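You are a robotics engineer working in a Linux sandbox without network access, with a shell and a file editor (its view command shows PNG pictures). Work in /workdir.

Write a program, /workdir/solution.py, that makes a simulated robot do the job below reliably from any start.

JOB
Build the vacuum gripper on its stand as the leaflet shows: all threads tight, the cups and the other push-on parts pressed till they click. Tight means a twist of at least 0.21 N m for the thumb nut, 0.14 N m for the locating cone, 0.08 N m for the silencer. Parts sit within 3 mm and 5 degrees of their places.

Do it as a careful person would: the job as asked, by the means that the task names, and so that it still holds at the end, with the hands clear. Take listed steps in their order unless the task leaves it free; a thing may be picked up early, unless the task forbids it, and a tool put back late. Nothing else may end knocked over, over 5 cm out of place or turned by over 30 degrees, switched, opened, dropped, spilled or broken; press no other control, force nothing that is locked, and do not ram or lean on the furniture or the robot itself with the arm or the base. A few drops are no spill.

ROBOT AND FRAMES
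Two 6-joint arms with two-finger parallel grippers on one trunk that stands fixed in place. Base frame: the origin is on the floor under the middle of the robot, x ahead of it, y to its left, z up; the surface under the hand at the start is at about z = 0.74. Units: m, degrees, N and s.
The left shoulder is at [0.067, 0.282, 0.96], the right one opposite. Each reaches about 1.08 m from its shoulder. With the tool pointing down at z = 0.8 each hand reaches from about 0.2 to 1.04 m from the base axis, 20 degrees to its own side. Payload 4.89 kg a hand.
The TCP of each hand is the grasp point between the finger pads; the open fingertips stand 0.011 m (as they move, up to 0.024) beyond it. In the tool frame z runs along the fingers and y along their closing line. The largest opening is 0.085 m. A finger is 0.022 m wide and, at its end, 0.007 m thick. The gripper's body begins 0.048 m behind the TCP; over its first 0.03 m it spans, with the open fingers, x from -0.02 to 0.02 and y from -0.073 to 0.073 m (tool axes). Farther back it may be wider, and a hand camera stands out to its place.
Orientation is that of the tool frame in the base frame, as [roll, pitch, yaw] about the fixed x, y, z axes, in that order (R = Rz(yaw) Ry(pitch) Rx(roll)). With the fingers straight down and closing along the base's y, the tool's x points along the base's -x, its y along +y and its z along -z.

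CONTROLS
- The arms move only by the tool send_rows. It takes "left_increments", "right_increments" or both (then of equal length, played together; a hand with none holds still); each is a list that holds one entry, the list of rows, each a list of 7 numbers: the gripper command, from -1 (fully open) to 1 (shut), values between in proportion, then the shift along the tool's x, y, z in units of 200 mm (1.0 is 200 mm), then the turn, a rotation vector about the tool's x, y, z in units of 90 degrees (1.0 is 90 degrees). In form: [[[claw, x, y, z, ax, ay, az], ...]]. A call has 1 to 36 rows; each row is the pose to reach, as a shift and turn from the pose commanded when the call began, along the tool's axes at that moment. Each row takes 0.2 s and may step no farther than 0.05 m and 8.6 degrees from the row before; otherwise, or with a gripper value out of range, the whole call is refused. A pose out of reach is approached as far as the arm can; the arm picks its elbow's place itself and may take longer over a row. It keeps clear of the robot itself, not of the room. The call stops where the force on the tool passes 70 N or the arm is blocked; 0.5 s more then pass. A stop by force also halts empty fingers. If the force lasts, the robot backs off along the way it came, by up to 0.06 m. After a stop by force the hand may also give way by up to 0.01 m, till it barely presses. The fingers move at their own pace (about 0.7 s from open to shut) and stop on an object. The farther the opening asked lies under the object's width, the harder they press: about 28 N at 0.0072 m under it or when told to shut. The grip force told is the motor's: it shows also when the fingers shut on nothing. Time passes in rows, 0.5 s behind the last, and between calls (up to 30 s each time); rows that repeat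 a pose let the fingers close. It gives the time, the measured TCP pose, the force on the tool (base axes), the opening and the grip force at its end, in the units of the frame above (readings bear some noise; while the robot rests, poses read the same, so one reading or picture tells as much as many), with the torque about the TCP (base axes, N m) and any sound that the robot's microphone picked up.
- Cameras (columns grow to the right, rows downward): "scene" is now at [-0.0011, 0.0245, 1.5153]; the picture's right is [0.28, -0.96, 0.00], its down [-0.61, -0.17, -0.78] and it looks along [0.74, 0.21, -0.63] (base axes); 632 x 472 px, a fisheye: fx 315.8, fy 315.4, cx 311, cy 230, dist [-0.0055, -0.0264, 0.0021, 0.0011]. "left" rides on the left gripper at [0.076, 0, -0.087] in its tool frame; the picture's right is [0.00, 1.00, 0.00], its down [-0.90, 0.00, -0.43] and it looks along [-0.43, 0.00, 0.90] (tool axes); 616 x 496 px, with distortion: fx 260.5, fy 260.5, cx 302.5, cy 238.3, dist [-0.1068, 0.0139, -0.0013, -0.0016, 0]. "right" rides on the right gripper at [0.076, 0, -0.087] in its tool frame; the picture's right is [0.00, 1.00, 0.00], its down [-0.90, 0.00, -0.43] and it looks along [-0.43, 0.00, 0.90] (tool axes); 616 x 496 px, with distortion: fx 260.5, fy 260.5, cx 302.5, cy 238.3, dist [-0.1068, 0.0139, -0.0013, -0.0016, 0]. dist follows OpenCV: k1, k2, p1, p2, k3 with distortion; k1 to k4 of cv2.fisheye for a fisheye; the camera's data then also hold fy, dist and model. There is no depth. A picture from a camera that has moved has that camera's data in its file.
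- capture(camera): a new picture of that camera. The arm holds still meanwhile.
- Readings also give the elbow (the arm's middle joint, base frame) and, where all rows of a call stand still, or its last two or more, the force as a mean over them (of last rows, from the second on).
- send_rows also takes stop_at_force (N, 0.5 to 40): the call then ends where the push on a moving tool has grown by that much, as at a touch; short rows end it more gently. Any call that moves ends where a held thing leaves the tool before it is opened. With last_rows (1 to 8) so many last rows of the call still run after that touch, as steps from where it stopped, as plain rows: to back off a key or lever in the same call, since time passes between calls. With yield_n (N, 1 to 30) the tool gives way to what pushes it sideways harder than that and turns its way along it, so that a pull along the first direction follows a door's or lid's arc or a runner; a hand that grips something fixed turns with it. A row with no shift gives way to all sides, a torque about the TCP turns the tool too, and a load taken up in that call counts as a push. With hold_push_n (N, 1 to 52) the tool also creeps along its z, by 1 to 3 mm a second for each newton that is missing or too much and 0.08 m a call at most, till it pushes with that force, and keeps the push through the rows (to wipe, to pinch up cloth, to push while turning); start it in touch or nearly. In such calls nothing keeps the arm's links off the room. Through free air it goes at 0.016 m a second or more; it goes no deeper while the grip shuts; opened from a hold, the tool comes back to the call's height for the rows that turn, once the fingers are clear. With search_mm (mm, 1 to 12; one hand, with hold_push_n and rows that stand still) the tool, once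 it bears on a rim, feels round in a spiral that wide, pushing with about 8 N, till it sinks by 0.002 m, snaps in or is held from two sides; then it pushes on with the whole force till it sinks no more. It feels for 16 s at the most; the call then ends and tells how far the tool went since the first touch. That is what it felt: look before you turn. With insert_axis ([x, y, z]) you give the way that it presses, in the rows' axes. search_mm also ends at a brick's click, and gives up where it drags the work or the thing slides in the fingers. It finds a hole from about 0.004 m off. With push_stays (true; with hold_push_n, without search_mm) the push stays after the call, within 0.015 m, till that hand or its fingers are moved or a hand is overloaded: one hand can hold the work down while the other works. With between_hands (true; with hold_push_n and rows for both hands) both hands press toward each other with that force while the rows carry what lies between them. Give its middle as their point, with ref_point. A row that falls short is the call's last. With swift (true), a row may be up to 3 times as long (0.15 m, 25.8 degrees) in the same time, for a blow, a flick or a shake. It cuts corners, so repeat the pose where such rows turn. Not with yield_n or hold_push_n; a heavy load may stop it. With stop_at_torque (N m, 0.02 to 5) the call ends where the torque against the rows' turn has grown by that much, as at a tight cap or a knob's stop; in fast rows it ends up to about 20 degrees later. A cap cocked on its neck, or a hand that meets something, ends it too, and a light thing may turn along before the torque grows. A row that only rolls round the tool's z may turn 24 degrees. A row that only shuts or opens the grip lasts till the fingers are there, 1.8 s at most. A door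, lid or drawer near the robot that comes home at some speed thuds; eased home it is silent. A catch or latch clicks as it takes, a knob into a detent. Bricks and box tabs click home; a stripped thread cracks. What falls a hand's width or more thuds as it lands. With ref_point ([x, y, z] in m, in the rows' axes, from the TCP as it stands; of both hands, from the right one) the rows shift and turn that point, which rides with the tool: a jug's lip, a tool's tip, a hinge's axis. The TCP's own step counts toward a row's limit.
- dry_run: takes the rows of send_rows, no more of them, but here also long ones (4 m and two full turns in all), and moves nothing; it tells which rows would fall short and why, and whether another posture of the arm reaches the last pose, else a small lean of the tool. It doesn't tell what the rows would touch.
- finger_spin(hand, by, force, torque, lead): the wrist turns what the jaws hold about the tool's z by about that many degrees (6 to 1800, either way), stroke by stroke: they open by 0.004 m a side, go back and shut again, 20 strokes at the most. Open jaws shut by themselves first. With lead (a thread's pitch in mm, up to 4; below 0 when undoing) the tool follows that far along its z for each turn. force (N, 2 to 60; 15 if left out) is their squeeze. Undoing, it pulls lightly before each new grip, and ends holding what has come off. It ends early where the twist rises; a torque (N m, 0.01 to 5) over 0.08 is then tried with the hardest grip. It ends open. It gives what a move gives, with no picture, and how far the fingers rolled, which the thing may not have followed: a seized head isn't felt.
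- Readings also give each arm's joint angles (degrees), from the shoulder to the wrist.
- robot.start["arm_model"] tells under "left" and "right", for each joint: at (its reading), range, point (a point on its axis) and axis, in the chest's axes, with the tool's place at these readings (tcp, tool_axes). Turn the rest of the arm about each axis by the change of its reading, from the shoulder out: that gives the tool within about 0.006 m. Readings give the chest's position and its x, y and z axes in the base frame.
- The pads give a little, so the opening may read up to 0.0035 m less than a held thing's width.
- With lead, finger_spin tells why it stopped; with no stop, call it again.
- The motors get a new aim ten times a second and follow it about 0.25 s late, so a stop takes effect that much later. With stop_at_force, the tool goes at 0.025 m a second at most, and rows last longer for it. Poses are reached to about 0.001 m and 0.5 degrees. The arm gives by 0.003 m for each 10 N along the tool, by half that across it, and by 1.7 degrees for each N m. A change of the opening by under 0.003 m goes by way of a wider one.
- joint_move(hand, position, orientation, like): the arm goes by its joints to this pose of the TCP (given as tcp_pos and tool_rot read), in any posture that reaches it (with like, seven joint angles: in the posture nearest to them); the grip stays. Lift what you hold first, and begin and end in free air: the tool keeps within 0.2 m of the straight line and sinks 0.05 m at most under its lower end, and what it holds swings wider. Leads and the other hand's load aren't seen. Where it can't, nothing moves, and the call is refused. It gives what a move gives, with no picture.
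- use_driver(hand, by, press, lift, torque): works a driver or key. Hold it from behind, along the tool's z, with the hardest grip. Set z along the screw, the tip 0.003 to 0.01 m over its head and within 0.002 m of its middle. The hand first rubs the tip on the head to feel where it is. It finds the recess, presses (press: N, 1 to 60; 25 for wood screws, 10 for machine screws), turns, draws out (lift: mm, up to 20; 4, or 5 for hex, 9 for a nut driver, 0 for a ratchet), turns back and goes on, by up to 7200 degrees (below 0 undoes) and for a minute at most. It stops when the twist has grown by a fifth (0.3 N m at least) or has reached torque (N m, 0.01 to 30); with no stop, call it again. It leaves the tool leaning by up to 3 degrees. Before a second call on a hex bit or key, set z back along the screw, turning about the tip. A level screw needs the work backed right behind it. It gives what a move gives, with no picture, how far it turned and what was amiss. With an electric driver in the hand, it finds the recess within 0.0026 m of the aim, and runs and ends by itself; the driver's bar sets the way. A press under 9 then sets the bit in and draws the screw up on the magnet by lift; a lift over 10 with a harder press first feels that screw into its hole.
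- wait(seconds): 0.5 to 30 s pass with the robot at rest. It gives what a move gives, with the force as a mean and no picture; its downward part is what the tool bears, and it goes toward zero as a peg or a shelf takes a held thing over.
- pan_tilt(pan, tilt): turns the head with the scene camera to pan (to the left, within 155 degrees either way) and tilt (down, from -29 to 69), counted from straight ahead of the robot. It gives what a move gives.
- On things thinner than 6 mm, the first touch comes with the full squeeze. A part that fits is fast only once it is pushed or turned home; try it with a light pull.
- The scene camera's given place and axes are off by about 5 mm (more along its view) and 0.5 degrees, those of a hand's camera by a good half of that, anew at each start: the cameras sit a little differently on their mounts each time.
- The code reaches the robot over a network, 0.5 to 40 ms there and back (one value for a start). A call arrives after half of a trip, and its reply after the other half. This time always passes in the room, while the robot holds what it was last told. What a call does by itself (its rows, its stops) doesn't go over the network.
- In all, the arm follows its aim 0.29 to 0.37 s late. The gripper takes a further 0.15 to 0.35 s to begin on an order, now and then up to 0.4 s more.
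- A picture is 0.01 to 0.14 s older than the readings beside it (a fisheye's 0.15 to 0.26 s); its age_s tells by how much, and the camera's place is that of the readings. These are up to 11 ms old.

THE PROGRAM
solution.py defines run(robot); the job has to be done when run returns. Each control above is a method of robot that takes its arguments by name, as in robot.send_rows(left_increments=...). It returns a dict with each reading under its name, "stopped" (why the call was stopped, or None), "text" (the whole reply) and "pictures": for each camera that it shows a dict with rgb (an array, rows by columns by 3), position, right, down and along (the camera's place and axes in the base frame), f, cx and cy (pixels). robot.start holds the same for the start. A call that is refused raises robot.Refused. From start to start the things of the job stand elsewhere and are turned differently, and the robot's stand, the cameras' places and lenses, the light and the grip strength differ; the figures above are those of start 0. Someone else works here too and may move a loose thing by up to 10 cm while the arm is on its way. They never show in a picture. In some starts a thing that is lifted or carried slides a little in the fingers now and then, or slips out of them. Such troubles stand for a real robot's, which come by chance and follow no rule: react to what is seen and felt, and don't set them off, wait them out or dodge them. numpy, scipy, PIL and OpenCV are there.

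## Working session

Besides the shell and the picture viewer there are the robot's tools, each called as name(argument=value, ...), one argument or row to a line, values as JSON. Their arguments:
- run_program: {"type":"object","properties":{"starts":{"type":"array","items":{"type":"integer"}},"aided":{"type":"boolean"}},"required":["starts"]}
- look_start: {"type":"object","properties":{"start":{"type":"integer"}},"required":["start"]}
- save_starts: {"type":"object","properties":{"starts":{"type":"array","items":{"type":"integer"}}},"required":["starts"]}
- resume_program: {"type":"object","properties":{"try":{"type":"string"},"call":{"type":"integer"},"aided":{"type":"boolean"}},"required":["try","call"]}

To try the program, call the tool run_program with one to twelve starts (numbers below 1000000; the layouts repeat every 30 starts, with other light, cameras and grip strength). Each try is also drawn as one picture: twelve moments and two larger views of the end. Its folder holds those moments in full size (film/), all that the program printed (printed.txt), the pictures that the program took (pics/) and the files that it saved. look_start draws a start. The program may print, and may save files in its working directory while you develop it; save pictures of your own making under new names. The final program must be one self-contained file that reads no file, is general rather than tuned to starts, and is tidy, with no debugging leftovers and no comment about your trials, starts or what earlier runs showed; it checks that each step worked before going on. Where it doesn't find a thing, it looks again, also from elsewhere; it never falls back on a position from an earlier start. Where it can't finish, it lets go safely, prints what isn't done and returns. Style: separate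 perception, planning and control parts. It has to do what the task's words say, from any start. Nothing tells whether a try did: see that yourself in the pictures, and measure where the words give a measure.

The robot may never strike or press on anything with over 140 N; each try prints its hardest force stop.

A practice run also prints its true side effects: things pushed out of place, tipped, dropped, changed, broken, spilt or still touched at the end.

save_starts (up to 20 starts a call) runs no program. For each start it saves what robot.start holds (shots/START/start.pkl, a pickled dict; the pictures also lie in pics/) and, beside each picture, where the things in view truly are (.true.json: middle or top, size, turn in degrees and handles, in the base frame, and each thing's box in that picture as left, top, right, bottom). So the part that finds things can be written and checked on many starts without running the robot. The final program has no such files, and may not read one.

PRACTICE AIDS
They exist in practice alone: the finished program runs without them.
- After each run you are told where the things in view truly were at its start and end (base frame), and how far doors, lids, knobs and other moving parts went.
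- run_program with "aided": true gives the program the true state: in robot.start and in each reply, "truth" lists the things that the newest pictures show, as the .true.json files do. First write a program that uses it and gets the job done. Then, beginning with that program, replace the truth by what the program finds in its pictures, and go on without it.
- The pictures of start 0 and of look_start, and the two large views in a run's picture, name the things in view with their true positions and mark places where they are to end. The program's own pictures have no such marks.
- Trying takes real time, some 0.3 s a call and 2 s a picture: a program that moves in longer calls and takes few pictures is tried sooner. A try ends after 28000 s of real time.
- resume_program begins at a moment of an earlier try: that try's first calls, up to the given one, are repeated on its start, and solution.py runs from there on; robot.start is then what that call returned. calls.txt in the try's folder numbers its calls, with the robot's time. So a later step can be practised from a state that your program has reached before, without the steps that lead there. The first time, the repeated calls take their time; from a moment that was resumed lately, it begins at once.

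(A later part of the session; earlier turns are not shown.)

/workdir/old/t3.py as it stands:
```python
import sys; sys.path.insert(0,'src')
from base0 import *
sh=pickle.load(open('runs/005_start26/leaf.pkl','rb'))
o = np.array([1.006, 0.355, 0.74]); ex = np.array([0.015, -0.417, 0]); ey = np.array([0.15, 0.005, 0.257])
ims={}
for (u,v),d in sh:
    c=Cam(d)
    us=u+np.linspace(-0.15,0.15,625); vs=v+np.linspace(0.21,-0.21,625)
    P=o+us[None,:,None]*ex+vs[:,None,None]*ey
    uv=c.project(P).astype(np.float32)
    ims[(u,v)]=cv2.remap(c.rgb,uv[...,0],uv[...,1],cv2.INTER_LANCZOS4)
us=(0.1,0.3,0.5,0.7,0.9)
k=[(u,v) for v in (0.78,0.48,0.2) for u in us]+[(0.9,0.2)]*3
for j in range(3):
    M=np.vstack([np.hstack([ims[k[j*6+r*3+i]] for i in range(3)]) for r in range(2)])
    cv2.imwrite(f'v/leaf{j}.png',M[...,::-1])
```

```bash
cd /workdir && cat p/d_planning.py
```

```text
# ======================================================================================
# Planning
# ======================================================================================

FINGER_ROOM = 0.009     # how much wider than a part the fingers open
LOOSE_TOP = 0.08        # the hand travels above the tallest loose part


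class Relief:
    """The height of the things above each spot of the bench."""

    CELL, CORNER, SHAPE = 0.002, np.array([0.3, -0.95]), (560, 950)

    def __init__(self, things):
        self.heights, self._widened = np.full(self.SHAPE, TABLE, np.float32), {}
        for thing in things:
            cells = self.cells(thing.hull)
            window = tuple(slice(max(index.min() - 8, 0), min(index.max() + 9, size)) for index, size in zip(cells, self.SHAPE))
            x, y = np.mgrid[window] * self.CELL + self.CORNER[:, None, None]
            tops = 2 - thing.depth(np.dstack([x, y, np.full(x.shape, 2.0)]), -UP)
            self.heights[window] = np.maximum(self.heights[window], tops)

    def cells(self, points):
        return tuple(np.clip(np.rint((points[..., k] - self.CORNER[k]) / self.CELL), 0, self.SHAPE[k] - 1).astype(int) for k in (0, 1))

    def overlap(self, points, margin):
        """By how much each set of points has to rise to clear all that lies within the margin beside it."""
        if margin not in self._widened:
            size = 2 * round(margin / self.CELL) + 1
            self._widened[margin] = cv2.dilate(self.heights, cv2.getStructuringElement(cv2.MORPH_ELLIPSE, (size, size)))
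        return (self._widened[margin][self.cells(points)] - points[..., 2]).max(-1)

    def room(self, points):
        """The level distance from each point to the nearest thing."""
        return cv2.distanceTransform((self.heights <= TABLE + MM).astype(np.uint8), cv2.DIST_L2, 5)[self.cells(points)] * self.CELL


@functools.cache
def hand_points(gap):
    """Points on the hand's outline, closest together at the fingertips."""
    points = []
    for box in gripper(gap) + CAMERA_HOUSING:
        step = 0.004 if box.high[2] > 0 else 0.008
        axes = [np.linspace(low, high, math.ceil((high - low) / step) + 1) for low, high in zip(box.low, box.high)]
        lattice = np.stack(np.meshgrid(*axes), axis=-1).reshape(-1, 3)
        points.append(lattice[np.isclose(lattice, box.high).any(1) | np.isclose(lattice, box.low)[:, :2].any(1)])
    return np.vstack(points)


def grasp_on(kind, pitch, flipped, lying):
    """The tool in the frame of a part. `pitch` counts from coming down along the part's axis."""
    tool = tool_pose((0, 0, 0), 180 * flipped, pitch) @ frame((0, 0, 0.008 - fingertip(kind.width)))
    corners = apply(tool, [(x, 0, fingertip(kind.width)) for x in (-0.011, 0.011)])
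    along = kind.grip - corners[:, 2].min() if abs(pitch) <= 90 else kind.high[2] - 0.005 - corners[:, 2].max()
    downward = np.sign(tool[0, 2]) * lying
    too_deep = max((corners[:, 0] * downward).max() - (kind.high[0] - 0.0025), 0)
    return shifted(tool, (-downward * too_deep, 0, along))


def stance(pose):
    """How a part rests: "upright", "lying" or "inverted"."""
    return "upright" if pose[2, 2] > 0.99 else "inverted" if pose[2, 2] < -0.99 else "lying"


def alike(kind, pose):
    """The poses in which a part looks the same, with its y level."""
    if not kind.round:
        turns = (0, 180) if kind is CROSS_ARM else (0,)
    elif stance(pose) != "lying":
        turns = range(0, 360, 6)
    else:
        across = pose[:3, :3].T @ np.cross(UP, pose[:3, 2])
        turns = (heading(across) - 90, heading(across) + 90)
    poses = [pose @ frame(turn=(0, 0, turn)) for turn in turns]
    if kind is SPRING and stance(pose) == "lying":
        poses += [other @ frame(2 * kind.middle, (0, 180, 0)) for other in poses]
    return np.array(poses)


@dataclass(frozen=True)
class Grip:
    """One way of holding a part."""
    side: str
    pitch: float
    flipped: bool
    lying: bool

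    def on(self, kind):
        return grasp_on(kind, self.pitch, self.flipped, self.lying)


@dataclass
class Move:
    """A part goes from `start` to `goal` in one grip: to the seat of `step`, or else to a spot on the bench."""
    part: Thing
    grip: Grip
    start: np.ndarray
    goal: np.ndarray
    cost: float
    step: Step = None


class Planner:
    """Chooses hands, grips, spots on the bench and ways."""

    DETOUR = 4.0    # the cost of setting a part down once more

    def __init__(self, arms, scene):
        self.arms, self.scene = arms, scene
        self.failed = []
        self.site_clear = False

    def parking(self, side):
        return tool_pose((0.45, 0.6 * self.arms[side].outward, 1.05), 0)

    def viewpoints(self, side, attempt):
        """Poses from which one hand sees its half of the bench; other ones at each attempt."""
        arm = self.arms[side]
        if attempt == 0:
            return ([tool_pose((0.76, y * arm.outward, 0.97), 0) for y in (0.55, 0.33, 0.11)]
                    + [tool_pose((0.95, y * arm.outward, 0.96), 0, 18) for y in (0.11, 0.33, 0.55)])
        places = [(0.68, 0.6), (0.68, 0.35), (0.68, 0.1), (0.86, 0.0), (0.88, 0.25), (0.88, 0.5)]
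        poses = [tool_pose((x, y * arm.outward, 0.98), 0) for x, y in places]
        return [tool_pose(pose[:3, 3], arm.azimuth(pose) + 120 * (-1) ** attempt) for pose in poses]

    def round_about(self, side, place, height, turns=(-135, -45, 45, 135)):
        """Poses from which one hand sees a place from all sides."""
        arm, pose = self.arms[side], tool_pose((*place[:2], height), 0)
        return [arm.drawn_in(tool_pose(pose[:3, 3], arm.azimuth(pose) + turn * arm.outward), 0.01) for turn in turns]

    def move_for(self, step):
        """What to move next, so that a step gets done."""
        blockers = [] if self.site_clear else self.in_the_way()
        move = next(filter(None, itertools.chain(map(self.aside, blockers), map(self.unblock, blockers))), None)
        self.site_clear = move is None
        parts = sorted((part for part in self.scene.loose if part.kind is step.kind), key=lambda part: distance(part.pose, self.scene.seat(step)))
        return move or next(filter(None, (self.next_move(part, step) for part in parts)), None)

    def move_in_place(self, step):
        """A grip on a part that is on its seat already."""
        part = self.scene.built[step]
        ways = self.at_seat(step, self.scene.without(part))
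        grip = min(ways, key=lambda grip: ways[grip][0], default=None)
        return grip and Move(part, grip, shifted(ways[grip][1], part.pose[:3, 3] - ways[grip][1][:3, 3]), ways[grip][1], 0, step)

    def headroom(self, tool, gap, part):
        """How far the hand can sink from this pose before its fingers meet anything but the part."""
        return -Relief(self.scene.without(part)).overlap(apply(tool, hand_points(round(gap, 3))), 0.002)

    def grips(self, kind, lying=False, pitches=None):
        pitches = pitches or range(-150 if lying else -60, 151 if lying else 61, 5)
        return [Grip(side, pitch, flipped, lying) for side in self.arms for pitch in pitches
                for flipped in ((False,) if kind.round else (False, True))]

    def ways(self, kind, pose, relief, grips, step=None):
        """For each grip that works on a part at this pose: its cost, and the pose that the part counts as having."""
        poses, points, found = alike(kind, pose), hand_points(kind.width + FINGER_ROOM), {}
        threaded = step is not None and step.joint == "thread"
        for grip in grips:
            arm, tools = self.arms[grip.side], poses @ grip.on(kind)
            pitch = np.degrees(np.arccos(np.clip(-tools[:, 2, 2], -1, 1)))
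            slack, roll = np.minimum(arm.slack(tools), arm.slack(raised(tools, 0.05)) + 0.003), arm.roll(tools)
            usable = (pitch < 62) & (slack > 0.003) & (abs(roll) < arm.ROLL_LIMIT) & (tools[:, 1, 3] * arm.outward > -0.3)
            index = np.flatnonzero(usable & (abs(tools[:, 2, 1]) < 0.2))
            if not len(index) or (threaded and grip.pitch):
                continue
            costs = (pitch / (20 if step else 30)) ** 2 + np.clip(1 - slack / 0.02, 0, 1) * 2
            costs += abs(roll - 150) / 100 if threaded else (roll / 170) ** 4 * 0.5 + abs(roll) / 900
            for side, tool in self.failed:
                costs += 2 * (side == grip.side) * (np.linalg.norm((tools - tool)[:, :3] * (1, 1, 1, 20), axis=(1, 2)) < 0.6)
            hand, wrist = apply_each(tools[index], points), arm.underside(tools[index])
            if np.isfinite(Thing(kind, poses[index[0]]).depth(hand[0], UP, 0.001)).any():
                continue
            for margin, cost in ((0.002, np.inf), (0.004, 3), (0.008, 1), (0.014, 0.3)):
                costs[index] += np.where(relief.overlap(hand, margin) > -0.001, cost, 0)
            costs[index] += np.where(relief.overlap(wrist, 0.014) > -0.005, np.inf, 0)
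            costs[index] += 2 * (relief.overlap(hand[:, points[:, 2] < -0.05], 0.014) > -0.012)
            best = index[costs[index].argmin()]
            if np.isfinite(costs[best]):
                found[grip] = float(costs[best]), poses[best]
        return found

    def at_seat(self, step, obstacles):
        seat = raised(self.scene.seat(step), 0.007 if step.kind is CROSS_ARM else 0.001)
        return self.ways(step.kind, seat, Relief(obstacles), self.grips(step.kind), step)

    def next_move(self, part, step):
        """The next move that brings a part, or one that blocks it, nearer to having it at its seat."""
        kind, obstacles = part.kind, self.scene.without(part)
        relief, onward = Relief(obstacles), self.at_seat(step, obstacles)
        if stance(part.pose) != "upright":
            return self.right_up(part, onward) or self.unblock(part)
        picks = self.ways(kind, part.pose, relief, self.grips(kind))
        moves = [Move(part, grip, picks[grip][1], onward[grip][1], picks[grip][0] + onward[grip][0], step) for grip in picks if grip in onward]
        direct = min(moves, key=lambda move: move.cost, default=None)
        if direct and direct.cost < self.DETOUR + min(cost for cost, _ in onward.values()):
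            return direct
        relay = self.to_bench(part, 0, picks, onward, self.scene.seat(step))
        return min(filter(None, (direct, relay)), key=lambda move: move.cost, default=None) or self.unblock(part)

    def right_up(self, part, onward):
        """Stands a fallen part up, or else lays it where it can be stood up."""
        if not part.kind.round:
            return None
        picks = self.ways(part.kind, part.pose, Relief(self.scene.without(part)), self.grips(part.kind, lying=True))
        steep = {grip: way for grip, way in picks.items() if 35 <= abs(grip.pitch) <= 50}
        tipping = {grip: (0, None) for grip in self.grips(part.kind, True, (-45, -40, 40, 45))}
        return (self.to_bench(part, 0, steep, onward) or self.to_bench(part, 0, steep)
                or self.to_bench(part, 90, picks, tipping))

    def aside(self, part, away_from=None):
        """Moves a part to a free spot, just as it rests."""
        lying = stance(part.pose) != "upright"
        picks = self.ways(part.kind, part.pose, Relief(self.scene.without(part)), self.grips(part.kind, lying))
        step = next(step for step in STEPS if step.kind is part.kind and step not in self.scene.built)
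        onward = None if lying else self.at_seat(step, self.scene.without(part))
        return (self.to_bench(part, 90 * lying, picks, onward, self.scene.seat(step), away_from)
                or self.to_bench(part, 90 * lying, picks, away_from=away_from))

    def unblock(self, part):
        """Moves the neighbour that most hinders taking a part."""
        grips = self.grips(part.kind, stance(part.pose) != "upright")
        neighbours = sorted((other for other in self.scene.loose if other is not part), key=lambda other: distance(other.pose, part.pose))
        neighbours = [other for other in neighbours[:6] if distance(other.pose, part.pose) < 0.3]
        neighbours.sort(key=lambda other: not self.ways(part.kind, part.pose, Relief(self.scene.without(part, other)), grips))
        return next(filter(None, (self.aside(other, part) for other in neighbours)), None)

    def to_bench(self, part, tilt, picks, onward=None, bound_for=None, away_from=None):
        """The cheapest move to a free spot, from which one of the onward grips can take the part further."""
        kind, moves = part.kind, []
        if not picks or onward == {}:
            return None
        picks, onward = cheapest(picks), onward and cheapest(onward)
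        relief = Relief(self.scene.without(part) + self.scene.to_come(kind))
        for remoteness, spot in self.spots(part, tilt, relief, [*picks], [*(onward or ())], bound_for, away_from):
            puts = self.ways(kind, spot, relief, picks)
            takes = self.ways(kind, spot, relief, onward) if puts and onward else {}
            further = min((takes[grip][0] + onward[grip][0] for grip in takes), default=np.inf) if onward else 0
            if np.isfinite(further):
                moves += [Move(part, grip, picks[grip][1], puts[grip][1], picks[grip][0] + puts[grip][0] + further + remoteness + self.DETOUR)
                          for grip in puts]
            if len({id(move.goal.base) for move in moves}) >= 5:
                break
        return min(moves, key=lambda move: move.cost, default=None)

    def spots(self, part, tilt, relief, first_grips, then_grips, bound_for, away_from):
        """Free places on the bench, the handiest first, each with its cost."""
        kind = part.kind
        places = np.array([(x, y, TABLE) for x in np.arange(0.62, 1.0, 0.02) for y in np.arange(-0.7, 0.7, 0.02)])
        room, inland = relief.room(places) - kind.high[1], self.scene.inland(places)
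        costs = np.linalg.norm(places - part.middle, axis=1) + 40 * np.maximum(0.06 - room, 0) + 15 * np.maximum(0.1 - inland, 0)
        costs += np.linalg.norm(places - bound_for[:3, 3], axis=1) if bound_for is not None else 0
        for grips in filter(None, (first_grips, then_grips)):
            slack = [self.arms[side].slack(np.array([tool_pose(place, 0) for place in places + 0.04 * UP])) for side in {grip.side for grip in grips}]
            costs += 40 * np.maximum(0.025 - np.max(slack, axis=0), 0)
        usable = (room > 0.015) & (inland > 0.035)
        if away_from is not None:
            usable &= np.linalg.norm(places - away_from.middle, axis=1) > distance(part.pose, away_from.pose) + 0.1
        costs[~usable] = np.inf
        for _ in range(40):
            best = costs.argmin()
            if not np.isfinite(costs[best]):
                return
            for turn in (0,) if kind.round and not tilt else range(0, 360, 30):
                spot = frame(places[best], (0, 0, turn)) @ kind.resting(tilt)
                footprint = apply(spot, kind.hull) * (1, 1, 0) + (TABLE + 0.002) * UP
                if relief.overlap(footprint, 0.014) < 0 and self.scene.inland(footprint).min() > 0.01:
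                    yield costs[best], spot
            costs[np.linalg.norm(places - places[best], axis=1) < 0.03] = np.inf

    def in_the_way(self):
        """The loose parts that would end up under the growing gripper, or be hemmed in by it."""
        found = []
        for part in self.scene.loose:
            if distance(part.pose, self.scene.stand.pose) > 0.2 + 2 * part.kind.radius + 0.15 or part.kind is BEAM:
                continue
            standing = self.scene.without(*self.scene.loose)
            later = Relief(standing + self.scene.to_come(part.kind))
            footprint = part.hull * (1, 1, 0) + (TABLE + 0.002) * UP
            grips = self.grips(part.kind, stance(part.pose) != "upright")
            now, then = (min((cost for cost, _ in self.ways(part.kind, part.pose, relief, grips).values()), default=np.inf)
                         for relief in (Relief(standing), later))
            if Relief(self.scene.to_come(part.kind)).overlap(footprint, 0.008) > 0 or then > now + self.DETOUR:
                found.append(part)
        return found

    def route(self, side, start, goal, gap, part=None, hold=None):
        """Up, across just above all things, and down."""
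        arm, relief = self.arms[side], Relief(self.scene.without(part))
        points = hand_points(round(gap, 3))[::3]
        if part is not None:
            points = np.vstack([points, apply(hold, part.kind.hull)])
        height = min(start[2, 3], goal[2, 3])
        for _ in range(2):
            ends = [arm.drawn_in(raised(pose, max(height - pose[2, 3], 0))) for pose in (start, goal)]
            across = np.array([arm.drawn_in(pose) for pose in [ends[0], *arm.between(*ends, step=0.02)]])
            hand = apply_each(across, points)
            lift = np.max([relief.overlap(hand, 0.024) + 0.012, relief.overlap(arm.underside(across), 0.024) + 0.012,
                           TABLE + LOOSE_TOP - hand[..., 2].min(1)], axis=0)
            height = max(height, (across[:, 2, 3] + lift).max())
        ends = [arm.drawn_in(raised(pose, max(height - pose[2, 3], 0))) for pose in (start, goal)]
        step = 0.04 if part is None else 0.03
        legs = [[arm.drawn_in(pose) for pose in arm.between(a, b, step)] for a, b in zip([start, *ends], [*ends, goal]) if not np.allclose(a, b, atol=1e-4)]
        return [pose for leg in legs for pose in leg + leg[-1:]] or [goal]


def cheapest(ways, count=4):
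    """The few cheapest ways of each hand."""
    ranked = sorted(ways, key=lambda grip: ways[grip][0])
    return {grip: ways[grip] for side in ("left", "right") for grip in [grip for grip in ranked if grip.side == side][:count]}
```

```bash
cd /workdir && cat p/e_control.py p/f_job.py
```

```text
# ======================================================================================
# Control
# ======================================================================================

class Mishap(Exception):
    """Something did not go as planned."""


class Hand:
    """Moves one hand, and keeps what it feels and hears.

    Rows count from the commanded pose, which no reading tells: `aim` estimates it and `doubt` is its variance.
    `part` is the thing in the fingers and `hold` its pose in the tool's frame."""

    def __init__(self, robot, side):
        self.robot, self.side, self.arm = robot, side, Arm(robot.start, side)
        self.claw, self.heard = -1.0, []
        self.part = self.hold = None
        self._read(robot.start)
        self.aim, self.doubt = self.tool, 1.0
        self.camera = Camera(robot.start["pictures"][side], self.tool)

    def _read(self, reply):
        self.tool = frame(reply[f"{self.side}_tcp_pos"])
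        self.tool[:3, :3] = Rotation.from_euler("xyz", reply[f"{self.side}_tool_rot"], degrees=True).as_matrix()
        self.gap, self.force = reply[f"{self.side}_finger_gap"], np.array(reply[f"{self.side}_ft_force"])
        self.twist = -np.dot(reply[f"{self.side}_moment"], self.tool[:3, 2])
        self.stopped = reply["stopped"] or ""
        self.heard += re.findall(r"\w+", " ".join(re.findall(r"heard: (.*)", reply["text"])))

    def _call(self, control, aim=None, **arguments):
        """Calls a control of the robot; `aim` is the commanded pose behind it, if nothing interferes."""
        try:
            reply = control(**arguments)
        except self.robot.Refused as refusal:
            raise Mishap(f"the robot refused: {refusal}") from refusal
        self._read(reply)
        if aim is None or self.stopped or np.linalg.norm((aim - self.tool)[:3, 3]) > 0.01:
            self.aim, self.doubt = self.tool, 1.0
        else:
            self.doubt += (np.linalg.norm((aim - self.aim)[:3, 3]) / 0.2) ** 2 + 0.05
            self.aim = aim
            if np.linalg.norm((aim - self.tool)[:3, 3]) < 0.002:
                self.doubt /= self.doubt + 1
                self._trust_reading(self.doubt)
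        if self.part:
            part, self.part.pose = self.part, self.tool @ self.hold
            if self.gap < part.kind.width / 2:
                self.part = None
                raise Mishap(f"the {part.kind.name} has left the fingers")
        return reply

    def _trust_reading(self, share):
        miss = inverse(self.aim) @ self.tool
        self.aim = self.aim @ frame(share * miss[:3, 3], share * turn_of(miss))

    def _rows(self, poses, **options):
        rows = [[self.claw, *(step[:3, 3] / 0.2).tolist(), *(turn_of(step) / 90).tolist()] for step in inverse(self.aim) @ np.array(poses)]
        self._call(self.robot.send_rows, None if "hold_push_n" in options else poses[-1], **{f"{self.side}_increments": [rows]}, **options)
        if "limit" in self.stopped:
            raise Mishap(f"the {self.side} hand ran into something")

    def follow(self, poses):
        """Goes through free air."""
        poses = [pose for a, b in zip([self.aim, *poses], poses) for pose in line(a, b, 0.046, 8.2)]
        for first in range(0, len(poses), 20):
            self._rows(poses[first:first + 20])
            if self.stopped:
                raise Mishap(f"the {self.side} hand was stopped: {self.stopped}")
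        if np.linalg.norm((poses[-1] - self.tool)[:3, 3]) > 0.015:
            raise Mishap(f"the {self.side} hand fell short")

    def settle(self, goal, marks, tolerance=0.0004):
        """Goes to a pose close by, till the marks (points in the tool's frame) stand right over their places."""
        for attempt in range(5):
            self._trust_reading(0.5 if attempt else 0.0)
            self.follow([goal])
            if np.linalg.norm((apply(self.tool, marks) - apply(goal, marks))[:, :2], axis=1).max() < tolerance:
                break

    def feel(self, goal, step, force=3.0):
        """Goes straight toward a pose, and tells whether it touched something on the way."""
        poses = line(self.aim, goal, step)
        for first in range(0, len(poses), 36):
            self._rows(poses[first:first + 36], stop_at_force=force)
            if self.stopped:
                return True
        return False

    def press(self, force, rows=4):
        """Pushes straight down."""
        self._rows([self.aim] * rows, hold_push_n=force, insert_axis=(-self.aim[2, :3]).tolist())

    def roll(self, by, step=20.0, **options):
        """Turns about the tool's z, the way that tightens if `by` is positive."""
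        calls = math.ceil(abs(by) / 160)
        for _ in range(calls):
            self._rows(line(self.aim, self.aim @ frame(turn=(0, 0, by / calls)), 1.0, step), **options)
            if self.stopped:
                break

    def spin(self, by, lead, torque):
        """Screws a part in, stroke by stroke, and tells whether the twist rose to the torque."""
        reply = self._call(self.robot.finger_spin, hand=self.side, by=by, lead=lead, torque=torque)
        self.claw = claw_for(self.gap)
        if "nothing" in self.stopped:
            raise Mishap("the part left the fingers while it was turned")
        return "rose to the torque" in reply["text"]

    def close_on(self, part, hold):
        """Shuts the fingers on a part that should come to lie at `hold`."""
        self.claw = 1.0
        self._rows([self.aim])
        if abs(self.gap - part.kind.width) > 0.004:
            self.open_to(part.kind.width + FINGER_ROOM)
            raise Mishap(f"the fingers did not close on the {part.kind.name} as they should")
        seen = inverse(self.tool) @ part.pose
        middle = apply(seen, part.kind.middle) * (1, 0, 1)
        self.hold = frame(turn=(0, turn_of(seen @ inverse(hold))[1], 0)) @ hold
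        self.part, self.hold = part, shifted(self.hold, middle - apply(self.hold, part.kind.middle))

    def open_to(self, gap):
        self.part, self.claw = None, claw_for(gap)
        self._rows([self.aim])

    def look(self):
        self._call(self.robot.wait, self.aim, seconds=0.5)
        return View(self.camera, self.robot.capture(camera=self.side)["pictures"][self.side]["rgb"], self.tool, self.gap)


def claw_for(gap):
    return max(1 - 2 * gap / 0.085, -1.0)


# ======================================================================================
# The job
# ======================================================================================

class Stuck(Exception):
    """There is no way on."""


class Job:
    """Works through the leaflet, and takes stock anew after each mishap."""

    MISHAPS = 25
    PROBES = [(0, 0, 0)] + [(0.0012 * math.cos(angle), 0.0012 * math.sin(angle), 0) for angle in np.radians((0, 180, 60, 240, 120, 300))]

    def __init__(self, robot):
        self.hands = {side: Hand(robot, side) for side in ("left", "right")}
        self.scene = Scene()
        self.planner = Planner({side: hand.arm for side, hand in self.hands.items()}, self.scene)
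        self.done = []
        self.way_back = None

    @property
    def to_do(self):
        return [step for step in STEPS if step not in self.done]

    def work(self):
        for _ in range(self.MISHAPS):
            try:
                self.let_go()
                self.survey()
                while self.to_do:
                    self.advance(self.to_do[0])
                return
            except Mishap as mishap:
                print(f"Taking stock again, because {mishap}.")
        raise Stuck("too many things went wrong")

    def advance(self, step):
        """Makes one move toward getting a step done."""
        move = self.planner.move_in_place(step) if step in self.scene.built else self.planner.move_for(step)
        if move is None:
            raise Stuck(f"no way was found to fit the {step.name}")
        hand = self.hands[move.grip.side]
        if not self.take(hand, move):
            return
        if move.step is None:
            self.set_down(hand, move.goal)
            return
        if step not in self.scene.built:
            self.mate(hand, move)
        self.fasten(hand, step)
        self.inspect(hand, step)
        self.done.append(step)

    # Looking round

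    def survey(self):
        """Finds all things, from new viewpoints as long as one is missing."""
        views, cameras = [], []
        for attempt in range(3):
            for side in self.hands:
                views += self.tour(side, self.planner.viewpoints(side, attempt))
            if self.scene.stand is None:
                if not find_fixtures(views, self.scene):
                    continue
                for side in reversed(self.hands):
                    views += self.tour(side, self.planner.round_about(side, self.scene.stand.middle - (0.035, 0, 0), TABLE + 0.17))
                orient_stand(views, self.scene)
                cameras = [hand.camera for hand in self.hands.values()]
            if not take_stock(views, self.scene, cameras):
                break
        if self.scene.stand is None:
            raise Stuck("the stand was not found")
        self.done = [step for step in self.done if step in self.scene.built]
        self.planner.site_clear = False

    def tour(self, side, poses):
        views = []
        for pose in poses:
            self.travel(self.hands[side], pose, 0.085)
            views.append(self.hands[side].look())
        return views

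    def look(self, hand):
        """Takes a picture, and makes sure that the loose parts in it have not been moved."""
        view = hand.look()
        for part in self.scene.loose:
            if part is not hand.part and view.shows_bench_for(part):
                raise Mishap(f"a {part.kind.name} is no longer where it was")
        return view

    # Getting about

    def travel(self, hand, goal, gap=None):
        """Brings a hand to a pose, with the other one out of the way."""
        for other in self.hands.values():
            if other is not hand and distance(other.aim, self.planner.parking(other.side)) > 0.02:
                self.fly(other, self.planner.parking(other.side))
        self.fly(hand, goal, gap)

    def fly(self, hand, goal, gap=None):
        route = self.planner.route(hand.side, hand.aim, goal, gap or hand.gap, hand.part, hand.hold)
        hand.claw = claw_for(gap) if gap else hand.claw
        hand.follow(route)

    def rise_over(self, hand, part):
        """Lifts the open fingers off a part."""
        hand.follow([hand.arm.drawn_in(pose) for pose in line(hand.aim, raised(hand.aim, self.clearance(hand.aim, part)), 0.02)])

    @staticmethod
    def clearance(tool, part):
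        """How far the tool has to rise for its fingertips to be over a part."""
        return part.hull[:, 2].max() + 0.008 - apply(tool, hand_points(part.kind.width + FINGER_ROOM))[:, 2].min()

    def let_go(self):
        """Puts back what a hand still carries, and lifts the hands clear."""
        for hand in self.hands.values():
            if hand.part and self.way_back is not None:
                goal, self.way_back = self.way_back, None
                self.lower(hand, goal)
            if hand.part:
                hand.open_to(hand.part.kind.width + FINGER_ROOM)
            if hand.aim[2, 3] < TABLE + 0.2:
                hand.follow([hand.arm.drawn_in(pose) for pose in line(hand.aim, raised(hand.aim, TABLE + 0.21 - hand.aim[2, 3]), 0.02)])

    # Handling the parts

    def take(self, hand, move):
        """Grips a part. Tells False if it stands so far off that the move has to be planned anew."""
        part, grasp, gap = move.part, move.grip.on(move.part.kind), move.part.kind.width + FINGER_ROOM
        tool, believed = move.start @ grasp, part.pose
        lift = self.clearance(tool, part) + max(TABLE + LOOSE_TOP - part.hull[:, 2].max() - 0.008, 0)
        self.travel(hand, hand.arm.drawn_in(raised(tool, lift)), gap)
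        views = [self.look(hand)]
        if part in self.scene.loose and not track_loose(views, self.scene, part):
            raise Mishap(f"the {part.kind.name} is not where it was")
        if np.linalg.norm(part.hull - apply(believed, part.kind.hull), axis=1).max() > 0.004 and not part.kind.round or distance(part.pose, believed) > 0.004:
            self.planner.site_clear = False
            return False
        start = shifted(move.start, part.middle - apply(believed, part.kind.middle)) if part.tilt < 5 and part.kind.round else part.pose @ inverse(believed) @ move.start
        part.pose, tool = start, start @ grasp
        hand.settle(hand.arm.drawn_in(raised(tool, self.clearance(tool, part)), 0.001), [(0, 0, 0)], 0.0012)
        if hand.feel(tool, 0.005, 4) and hand.tool[2, 3] > tool[2, 3] + 0.003:
            self.planner.failed.append((hand.side, tool))
            raise Mishap(f"the fingers met something on their way to the {part.kind.name}")
        hand.close_on(part, inverse(grasp))
        self.way_back = start if part in self.scene.loose else None
        return True

    def watch_load(self, hand, view):
        """Finds how far the carried part has slid in the fingers."""
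        part = hand.part
        track_height([view], self.scene, part, np.arange(-0.014, 0.0021, 0.001), (0.4, 0.2, 1, 0.3, 1.5, 0.3), hand.tool)
        hand.hold = inverse(view.tool) @ part.pose

    def lower(self, hand, goal):
        """Puts the carried part on the bench."""
        part = hand.part
        self.travel(hand, hand.arm.drawn_in(raised(goal, LOOSE_TOP) @ inverse(hand.hold)))
        self.watch_load(hand, hand.look())
        tool = goal @ inverse(hand.hold)
        if hand.feel(raised(tool, 0.008), 0.005, 4) and hand.tool[2, 3] > tool[2, 3] + 0.02:
            raise Mishap(f"the spot for the {part.kind.name} is taken")
        hand.feel(raised(tool, -min(0.003, self.planner.headroom(tool, hand.gap, part) - 0.001)), 0.0015)
        hand.open_to(part.kind.width + FINGER_ROOM)
        part.pose = shifted(goal, (part.pose - goal)[:3, 3] * (1, 1, 0))
        self.rise_over(hand, part)

    def set_down(self, hand, goal):
        part = hand.part
        self.lower(hand, goal)
        if not track_loose([self.look(hand)], self.scene, part):
            raise Mishap(f"the {part.kind.name} did not stay where it was put")

    def mate(self, hand, move):
        """Brings the carried part over its pin and slips it on."""
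        step, part = move.step, move.part
        turn = inverse(self.scene.seat(step)) @ move.goal
        turn[:3, 3] = 0
        marks = [(0, 0, 0)] if part.kind.round else [(-0.04, 0, 0), (0.04, 0, 0)]
        for attempt in range(3):
            over = hand.arm.drawn_in(raised(self.scene.seat(step) @ turn, step.entry + 0.02) @ inverse(hand.hold), 0.001)
            self.travel(hand, over) if attempt == 0 else hand.follow([over])
            view = self.look(hand)
            track_assembly([view], self.scene, step)
            self.watch_load(hand, view)
            seated = self.scene.seat(step) @ turn @ inverse(hand.hold)
            depth = min(0.002, self.planner.headroom(seated, hand.gap, part) - 0.001)
            if hand.feel(raised(seated, step.entry + 0.003), 0.004):
                continue
            for probe in self.PROBES:
                hand.settle(raised(shifted(seated, probe), step.entry + 0.002), apply(hand.hold, marks))
                hand.heard.clear()
                hand.feel(raised(shifted(seated, probe), -depth), 0.0015)
                if self.height(hand, step) > step.entry - 0.0025:
                    hand.press(4)
                if self.height(hand, step) < step.entry - 0.0025:
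                    self.scene.loose.remove(part)
                    self.scene.built[step], self.way_back = part, None
                    return
                hand.follow([raised(hand.aim, 0.003)])
        raise Mishap(f"the {step.name} did not go on its pin")

    def height(self, hand, step):
        """How far the carried part is above its seat."""
        return (hand.tool @ hand.hold - self.scene.seat(step))[2, 3]

    def fasten(self, hand, step):
        """Brings a part home that is on its pin, and lets go of it."""
        part = hand.part
        if step.joint == "thread":
            self.screw(hand, step)
        elif step.joint == "click":
            for force in (5, 9, 14, 20):
                if "snap" not in hand.heard:
                    hand.press(force)
            if "snap" not in hand.heard:
                raise Mishap(f"the {step.name} did not click")
        elif step.joint == "rest":
            hand.press(10)
        else:
            for _ in range(4):
                depth = min(self.height(hand, step), self.planner.headroom(hand.tool, hand.gap, part) - 0.001)
                if depth > 0.002:
                    hand.feel(raised(hand.aim, -depth), 0.0015, 5)
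        if hand.part:
            hand.open_to(part.kind.width + FINGER_ROOM)
        part.pose = shifted(part.pose, (self.scene.seat(step) - part.pose)[:3, 3])
        self.rise_over(hand, part)

    def screw(self, hand, step):
        """Starts the thread under a light push, runs the part down and tightens it."""
        part = hand.part
        hand.press(4)
        hand.roll(hand.arm.roll(hand.aim) + 160, 15, hold_push_n=4)
        hand.open_to(part.kind.width + FINGER_ROOM)
        hand.roll(hand.arm.roll(hand.aim) - 60)
        turns = step.entry / MM / step.lead
        if not any(hand.spin(1080, step.lead, step.torque * 1.4) for _ in range(math.ceil(turns / 3) + 1)):
            raise Mishap(f"the {step.name} did not get tight")

    def inspect(self, hand, step):
        """Makes sure by eye that a part sits on its seat."""
        part, views = self.scene.built[step], [self.look(hand)]
        seat = self.scene.seat(step)
        part.pose = seat @ frame(turn=(0, 0, heading((inverse(seat) @ part.pose)[:, 0])))
        track_assembly(views, self.scene)
        home, seen = part.pose, Thing(part.kind, part.pose)
        explain(views, self.scene, self.scene.without(part))
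        present = evidence(views, part.kind, home[None])[0]
        self.scene.built[step] = seen
        merit = track_height(views, self.scene, seen, np.arange(-0.002, step.entry + 0.002, 0.001), (0.5, 0.5, 1, 2, 2, 2), home)
        self.scene.built[step] = part
        off = inverse(home) @ seen.pose
        print("  inspect", step.name, "ev %.2f match %.2f" % (present, merit), np.round(off[:3, 3] / MM, 1), np.round(turn_of(off), 1))
        if not part.kind.round:
            refine(views, [Body([part], (0.5, 0.5, 0, 0, 0, 2), home)], self.scene.things, (6, 4, 2))

    def finish(self):
        """Leaves the hands empty and clear."""
        for _ in range(3):
            try:
                self.let_go()
                for hand in self.hands.values():
                    self.fly(hand, self.planner.parking(hand.side))
                return
            except Mishap as mishap:
                print(f"While clearing the hands, {mishap}.")


def run(robot):
    job = Job(robot)
    try:
        job.work()
    except Stuck as reason:
        print(f"Stopping, because {reason}.")
    job.finish()
    print("Not done: " + ", ".join(step.name for step in job.to_do) + "." if job.to_do else "The gripper is built.")
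```

```bash
cd /workdir && cat src/devhook.py dev.py build.py lg.sh t3.py; cat paints.txt | head -30
```

```text
# ---------------- development hooks (not part of the final program) ----------------
import os, pickle, time, traceback
np.set_printoptions(suppress=True, linewidth=220)
DEV = dict(calls=0, time=0.0, truth=None, looks=[], tag='', job=None, start=int(re.search(r'start(\d+)', os.getcwd()).group(1)) if 'start' in os.getcwd() else -1)
KN = {v: k for k, v in list(globals().items()) if isinstance(v, Kind)}
NAMES = {'gripper beam':BEAM,'cross arm':CROSS_ARM,'vacuum ejector':EJECTOR,'thumb nut':NUT,'silencer':SILENCER,'vacuum filter':FILTER,'air coupling':PLUG,'part sensor':SENSOR,'locating cone':CONE,'coil spring':SPRING,'bellows cup':CUP}
LOG = None
def log(*a):
    global LOG
    LOG = LOG or open('log.txt', 'w', buffering=1)
    print('%4d %6.1f' % (DEV['calls'], DEV['time']), *a, file=LOG)
_print = print
def print(*a, **k):
    if 'file' not in k:
        log('>>', *a)
        if str(a[0]).startswith('  '): return
    _print(*a, **k)
def state():
    job = DEV['job']; sc = job.scene; T = lambda t: t and (KN[t.kind], t.pose.copy())
    return dict(calls=DEV['calls'], bench=sc.bench and (sc.bench.kind.high, sc.bench.pose), stand=T(sc.stand), fixtures=[T(t) for t in sc.fixtures], loose=[T(t) for t in sc.loose],
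                built={STEPS.index(s): T(t) for s, t in sc.built.items()}, done=[STEPS.index(s) for s in job.done], mounts={s: h.camera.mount.copy() for s, h in job.hands.items()},
                held={s: (T(h.part), h.hold) for s, h in job.hands.items() if h.part}, claws={s: h.claw for s, h in job.hands.items()})
class Spy:
    def __init__(self, robot):
        self._r, self.start, self.Refused = robot, robot.start, robot.Refused
    def __getattr__(self, name):
        def call(**k):
            DEV['calls'] += 1
            try: r = getattr(self._r, name)(**k)
            except self.Refused as e:
                log('REFUSED', name, e); raise
            DEV['time'] = r.get('time_s', DEV['time'])
            if name == 'capture':
                DEV['truth'] = r.get('truth'); DEV['rgb'] = r['pictures'][k['camera']]['rgb']
            else:
                side = k.get('hand') or next((x[:-11] for x in k if x.endswith('_increments')), None)
                if side:
                    extra = [l for l in r['text'].split('\n') if not l.startswith(('left_', 'right_', 'chest', 'head', 'time_s', 'stops so far', 'left joints allow', 'right joints allow'))]
                    extra = [l.replace("; the commanded pose now lies on the row's line, as far along as the tool got", '').replace('the force on the tool changed by as much as was asked', 'F') for l in extra]
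                    h = DEV['job'].hands[side]; d = ''
                    if h.part and DEV.get('step') and DEV['step'].kind is h.part.kind:
                        t = frame(r[side + '_tcp_pos']); t[:3, :3] = Rotation.from_euler('xyz', r[side + '_tool_rot'], degrees=True).as_matrix()
                        d = 'd%s' % np.round((t @ h.hold - DEV['job'].scene.seat(DEV['step']))[:3, 3] / MM, 1)
                    log('    .', side[0], len(k[side + '_increments'][0]) if name == 'send_rows' else name, {x: y for x, y in k.items() if not x.endswith('_increments') and x not in ('hand', 'insert_axis')} or '',
                        np.round(np.array(r[side + '_tcp_pos']) / MM, 1), d, 'f', r[side + '_ft_force'], 'm', r[side + '_moment'] if DEV.get('moments') else r[side + '_moment'][2], 'g', round(r[side + '_finger_gap'] / MM, 1), *([] if not DEV.get('moments') else ['N', r[side + '_gripper_force']]), *extra)
            return r
        return call
def wrap_method(cls, name, before=None, after=None):
    f = getattr(cls, name)
    def g(self, *a, **k):
        if before: before(self, *a, **k)
        r = f(self, *a, **k)
        if after: after(self, r, *a, **k)
        return r
    setattr(cls, name, g)
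def truth_near(part):
    T = [t for t in DEV['truth'] or [] if NAMES.get(t['name']) is part.kind]
    if not T: return ''
    t = min(T, key=lambda t: np.linalg.norm(t['centre'] - part.middle))
    return 'truth-belief %s foot %.0f yaw %s/%.1f tilt %s' % (np.round((t['centre'] - part.middle)[:2] / MM, 1), (t['foot_top_z'][0] - part.hull[:, 2].min()) / MM, t['yaw'], heading(part.pose[:, 0]), t['tilt'])
def after_look(hand, view):
    with open('looks.pkl', 'ab') as f:
        pickle.dump(dict(call=DEV['calls'], tag=DEV['tag'], side=hand.side, tool=hand.tool, gap=hand.gap, truth=DEV['truth'], state=state(), step=DEV.get('step') and STEPS.index(DEV['step']), png=cv2.imencode('.png', DEV['rgb'])[1]), f)
wrap_method(Hand, 'look', after=after_look)
def tagger(name):
    def before(self, *a, **k): DEV['tag'] = name; log(' ', name)
    return before
for _n in ('survey', 'mate', 'fasten', 'inspect', 'lower', 'let_go', 'finish'): wrap_method(Job, _n, tagger(_n))
def before_advance(job, step):
    DEV['step'] = step; log('STEP', step.name, 'cpu %.0f' % time.process_time())
    with open('states.pkl', 'ab') as f: pickle.dump(state(), f)
wrap_method(Job, 'advance', before_advance)
def before_take(job, hand, move):
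    DEV['tag'] = 'take'; DEV['was'] = move.part.pose
    log('  take', move.part.kind.name, np.round(move.start[:3, 3] / MM), 'tilt %.0f' % move.part.tilt, move.grip, 'cost %.1f' % move.cost, 'to', move.step.name if move.step else np.round(move.goal[:3, 3] / MM))
wrap_method(Job, 'take', before_take)
wrap_method(Hand, 'close_on', lambda h, part, hold: log('  close', 'moved', np.round((part.pose - DEV['was'])[:3, 3] / MM, 1), truth_near(part)))
def before_watch(job, hand, view): DEV['was'] = hand.part.pose
def after_watch(job, r, hand, view):
    d = inverse(hand.tool) @ hand.part.pose @ inverse(DEV['was']) @ hand.tool
    log('  load moved', np.round((hand.part.pose - DEV['was'])[:3, 3] / MM, 1), np.round(turn_of(d), 1), truth_near(hand.part), '| host', truth_near(job.scene.host(DEV['step'])) if DEV['tag'] == 'mate' else '')
wrap_method(Job, 'watch_load', before_watch, after_watch)
wrap_method(Job, 'inspect', after=lambda job, r, hand, step: log('  built', step.name, truth_near(job.scene.built[step])))
wrap_method(Job, 'survey', after=lambda job, r: log('  surveyed; lacking', [k.name for k in job.scene.lacking()], 'stand', np.round(job.scene.stand.pose[:2, 3] / MM, 1), round(heading(job.scene.stand.pose[:, 0]), 1), [(p.kind.name, round(p.tilt)) for p in job.scene.loose if p.tilt > 5]))
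_init = Job.__init__
def init(self, robot): _init(self, robot); DEV['job'] = self
Job.__init__ = init
_run = run
def run(robot):
    pickle.dump({k: v for k, v in robot.start.items() if k != 'truth'}, open('start.pkl', 'wb'))
    try: _run(Spy(robot))
    except Exception: log(traceback.format_exc()); _print(traceback.format_exc()[-700:])
    import resource; log('END cpu %.0f mem %d' % (time.process_time(), resource.getrusage(resource.RUSAGE_SELF).ru_maxrss / 1024))
def restored(robot, run_name, call):
    """Job as it was at the last look before a call of an earlier try."""
    looks = []
    with open(f'/workdir/runs/{run_name}/looks.pkl', 'rb') as f:
        while True:
            try: looks.append(pickle.load(f))
            except EOFError: break
    S = [L for L in looks if L['call'] <= call][-1]['state']; first = pickle.load(open(f'/workdir/runs/{run_name}/start.pkl', 'rb'))
    now = robot.start; robot.start = first
    job = Job(robot); robot.start = now; sc = job.scene
    T = lambda t: t and Thing(globals()[t[0]], t[1].copy()); h = S['bench'][0] / MM
    sc.bench = Thing(Kind('bench', [Box('bench', (-h[0], h[0]), (-h[1], h[1]), (-1, 0))]), S['bench'][1])
    sc.stand = T(S['stand']); sc.fixtures = [T(t) for t in S['fixtures']]; sc.loose = [T(t) for t in S['loose']]; sc.built = {STEPS[i]: T(t) for i, t in S['built'].items()}
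    job.done = [STEPS[i] for i in S['done']]
    for s, hand in job.hands.items():
        hand._read({**now, 'stopped': None, 'text': ''}); hand.aim = hand.tool; hand.camera.mount = S['mounts'][s]; hand.claw = S['claws'][s]
        if s in S['held']:
            t, hand.hold = S['held'][s]; hand.part = min((p for p in sc.things if KN.get(p.kind) == t[0]), key=lambda p: distance(p.pose, t[1]))
    return job
import sys,os,glob,pickle,time,types
os.environ.setdefault('OPENBLAS_NUM_THREADS','1')
sys.path.insert(0,'/workdir'); import build
_n='lib_%d'%os.getpid(); open(f'/tmp/{_n}.py','w').write(build.source(os.environ.get('UPTO','z'))); sys.path.insert(0,'/tmp')
lib_=__import__(_n); globals().update({k:v for k,v in vars(lib_).items() if not k.startswith('__')})
np.set_printoptions(suppress=True,precision=2,linewidth=220)
NAMES={'gripper beam':BEAM,'cross arm':CROSS_ARM,'vacuum ejector':EJECTOR,'thumb nut':NUT,'silencer':SILENCER,'vacuum filter':FILTER,'air coupling':PLUG,'part sensor':SENSOR,'locating cone':CONE,'coil spring':SPRING,'bellows cup':CUP}
KN={v:k for k,v in vars(lib_).items() if isinstance(v,Kind)}
def load(run):
    D=pickle.load(open(run+'/survey.pkl','rb')); cams={}; views=[]; truth={}
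    for s in D['shots']:
        pic=dict(s['pic']); pic['rgb']=cv2.imdecode(pic['rgb'],1)
        if s['side'] not in cams: cams[s['side']]=Camera(pic,s['tool'])
        v=View(cams[s['side']],pic['rgb'],s['tool'],s['gap']); v.name=s['name']; v.side=s['side']; v.rgb=pic['rgb']; views.append(v)
        for t in s['truth']:
            if t['name'] in NAMES: truth[t['name'],round(t['centre'][0],2),round(t['centre'][1],2)]=t
    T=[]
    for t in truth.values():
        k=NAMES[t['name']]; th=Thing(k,frame((*t['centre'][:2],TABLE),(0,0,t['yaw']+(90 if k is CROSS_ARM else 0))))
        if not any(distance(th.pose,o.pose)<.005 for o in T): T.append(th)
    return views,list(cams.values()),T,D['start']
def stream(path):
    out=[]
    with open(path,'rb') as f:
        while True:
            try: out.append(pickle.load(f))
            except (EOFError,pickle.UnpicklingError): return out
def scene_from(S):
    sc=Scene(); T=lambda t:t and Thing(getattr(lib_,t[0]),t[1].copy())
    if S['bench']:
        h=S['bench'][0]/MM; sc.bench=Thing(Kind('bench',[Box('bench',(-h[0],h[0]),(-h[1],h[1]),(-1,0))]),S['bench'][1])
    sc.stand=T(S['stand']); sc.fixtures=[T(t) for t in S['fixtures']]; sc.loose=[T(t) for t in S['loose']]; sc.built={STEPS[i]:T(t) for i,t in S['built'].items()}
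    return sc
class Try:
    def __init__(self,run):
        self.run=glob.glob('/workdir/runs/'+run)[0]; self.start=pickle.load(open(self.run+'/start.pkl','rb')); self.looks=stream(self.run+'/looks.pkl')
        tool=lambda s:frame(self.start[s+'_tcp_pos'])@frame(turn=Rotation.from_euler('xyz',self.start[s+'_tool_rot'],degrees=True).as_rotvec(degrees=True))
        self.cams={s:Camera(self.start['pictures'][s],tool(s)) for s in ('left','right')}
        for s,c in self.cams.items(): c.first=c.mount; c.mount=self.looks[-1]['state']['mounts'][s]
        self.arms={s:Arm(self.start,s) for s in self.cams}
    def view(self,L):
        if isinstance(L,int): L=self.at(L)
        rgb=cv2.imdecode(L['png'],1); v=View(self.cams[L['side']],rgb,L['tool'],L['gap']); v.rgb=rgb; v.L=L; return v
    def at(self,call): return min(self.looks,key=lambda L:abs(L['call']-call))
    def scene(self,L):
        if isinstance(L,int): L=self.at(L)
        return scene_from(L['state'])
def drawn(v,things,scene=None,scale=1,crop=(0,0,616,400)):
    im=cv2.resize(v.image,None,fx=scale,fy=scale,interpolation=cv2.INTER_CUBIC)
    for t in things:
        P=sightings(v,t,scene or things,2)[0]
        if len(P):
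            for u in v.project(P): cv2.circle(im,tuple(np.round(((u+.5)*scale-.5)*16).astype(int)),10,(255,0,255),-1,cv2.LINE_AA,4)
    return im[crop[1]*scale:crop[3]*scale,crop[0]*scale:crop[2]*scale]
def sheet(ims,name='a',cols=3):
    ims=list(ims)
    while len(ims)%cols: ims.append(ims[0]*0)
    cv2.imwrite(f'/workdir/v/{name}.png',np.vstack([np.hstack(ims[k:k+cols]) for k in range(0,len(ims),cols)])[...,::-1])
def overlay(views,things,name='a',scale=1,cols=3,crop=(0,0,616,400),scene=None):
    sheet([drawn(v,things,scene,scale,crop) for v in views],name,cols)
RUNS=sorted(glob.glob('/workdir/runs/019_*'))
def around(v,point,half=60,scale=3,things=(),scene=None):
    u=v.project(np.array(point)); x,y=int(np.clip(u[0],half,616-half)),int(np.clip(u[1],half,496-half))
    return drawn(v,things,scene,scale,(x-half,y-half,x+half,y+half))
import glob,sys
def source(upto='z'):
    s=''.join(open(f).read() for f in sorted(glob.glob('/workdir/p/*.py')) if f.split('/')[-1][0]<=upto)
    return s.replace('#PAINTS#\n',open('/workdir/paints.txt').read())
if __name__=='__main__':
    s=source()
    for f in sys.argv[1:]: s+='\n'+open(f).read()
    open('/workdir/solution.py','w').write(s); print(len(s.split('\n')),'lines')
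#!/bin/bash
# lg.sh RUN from to [grep]
awk -v a=$2 -v b=$3 '$1>=a && $1<=b' /workdir/runs/$1/log.txt | sed -E "s/ +/ /g; s/\{'stop_at_force': ([0-9.]+)\}/F\1/; s/\{'hold_push_n': ([0-9.]+)\}/P\1/; s/stopped in row ([0-9]+) \((left|right) hand\): /STOP\1 /; s/truth-belief/tb/g; s/Grip\(side=|pitch=|flipped=|lying=//g; s/\{'by.*\} //; s/the twist at the wrist rose to the torque asked for/TIGHT/; s/; the commanded pose is now the measured one//; s/(left|right) joints allow a turn about the tool.s z of: \[[^]]*\]//; s/ \[[0-9. -]+\] d\[/ d[/; s/, / /g" | grep -E "${4:-.}" | cut -c1-${W:-190}
from dev import *
for run in [(RUNS+['runs/018_start1'])[int(i)] for i in sys.argv[1].split(',')]:
    views,cams,T,st=load(run); t0=time.time(); sc=Scene()
    ok=find_fixtures([v for v in views if v.name!='cal'],sc); orient_stand(views,sc)
    lack=take_stock(views,sc,cams)
    err=max((min(distance(t.pose,f.pose) for f in sc.loose if f.kind is t.kind)*1000,t.kind.name) for t in T)
    keyed=[round(t.pose[:,0]@f.pose[:,0]) for t in T for f in sc.loose if f.kind is t.kind and t.kind.keys]
    print(run[-2:],ok,[k.name for k in lack],'%.1f %s'%err,keyed,'stand',sc.stand.pose[:2,3]*1000,round(heading(sc.stand.pose[:,0]),1),'bench',sc.bench.pose[:2,3],sc.bench.kind.high[:2],'gone',sum(v.shows_bench_for(p) for v in views for p in sc.loose),'%.0fs'%(time.time()-t0))
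# The shades of the paints, as mixtures: weight, means of redness, blueness and lightness, and their spreads.
PAINTS = {
    "bench": [(0.0, 0.18, 0.03, 0.11, 0.04, 0.03, 0.27), (0.04, 0.01, 0.0, -0.49, 0.03, 0.02, 0.26),
              (0.95, 0.0, -0.0, -0.02, 0.03, 0.02, 0.15)],
    "dark": [(0.11, 0.12, 0.04, -1.45, 0.06, 0.04, 0.38), (0.89, 0.2, 0.11, -0.68, 0.03, 0.03, 0.24)],
    "teal": [(0.36, 0.05, 0.11, -0.71, 0.03, 0.03, 0.4), (0.64, 0.07, 0.11, -0.24, 0.05, 0.02, 0.23)],
    "steel": [(0.38, 0.22, -0.04, -0.31, 0.18, 0.11, 0.26), (0.62, 0.2, 0.1, -0.19, 0.03, 0.03, 0.51)],
    "bar": [(0.12, 0.56, -0.11, -0.59, 0.17, 0.1, 0.37), (0.2, 0.06, 0.02, -0.63, 0.05, 0.03, 0.35),
            (0.68, 0.2, 0.1, 0.2, 0.03, 0.02, 0.23)],
    "coil": [(0.14, 0.13, 0.04, -0.66, 0.05, 0.03, 0.38), (0.86, 0.17, 0.08, -0.04, 0.03, 0.03, 0.27)],
    "grey": [(0.31, 0.11, 0.06, -0.73, 0.04, 0.03, 0.21), (0.69, 0.18, 0.11, -0.13, 0.03, 0.02, 0.26)],
    "white": [(0.3, 0.17, -0.01, -0.11, 0.03, 0.03, 0.2), (0.7, 0.2, 0.03, 0.35, 0.03, 0.03, 0.18)],
    "paper": [(0.17, 0.24, 0.05, -0.02, 0.14, 0.1, 0.29), (0.83, 0.19, 0.09, 0.55, 0.03, 0.03, 0.15)],
    "brass": [(0.41, 0.1, -0.29, -0.75, 0.06, 0.07, 0.17), (0.46, 0.27, -0.21, -0.28, 0.04, 0.04, 0.24),
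              (0.13, 0.2, -0.06, -0.19, 0.06, 0.08, 0.52)],
    "yellow": [(0.27, 0.15, -0.58, -0.52, 0.03, 0.08, 0.18), (0.73, 0.2, -0.6, -0.09, 0.03, 0.08, 0.21)],
    "green": [(0.74, -0.57, -0.34, -0.5, 0.06, 0.03, 0.33), (0.26, -0.39, -0.25, -0.22, 0.08, 0.04, 0.39)],
    "red": [(0.28, 1.09, -0.19, -1.17, 0.11, 0.05, 0.21), (0.42, 1.28, -0.09, -0.67, 0.06, 0.03, 0.23),
            (0.29, 0.75, -0.03, -0.53, 0.32, 0.05, 0.4)],
    "blue": [(0.29, -0.45, 0.52, -1.03, 0.06, 0.04, 0.18), (0.63, -0.26, 0.59, -0.44, 0.04, 0.04, 0.25),
             (0.08, -0.21, 0.43, -0.5, 0.08, 0.08, 0.48)],
    "orange": [(0.63, 0.8, -0.45, -0.21, 0.04, 0.06, 0.19), (0.37, 0.71, -0.3, -0.02, 0.06, 0.08, 0.16)],
}
```

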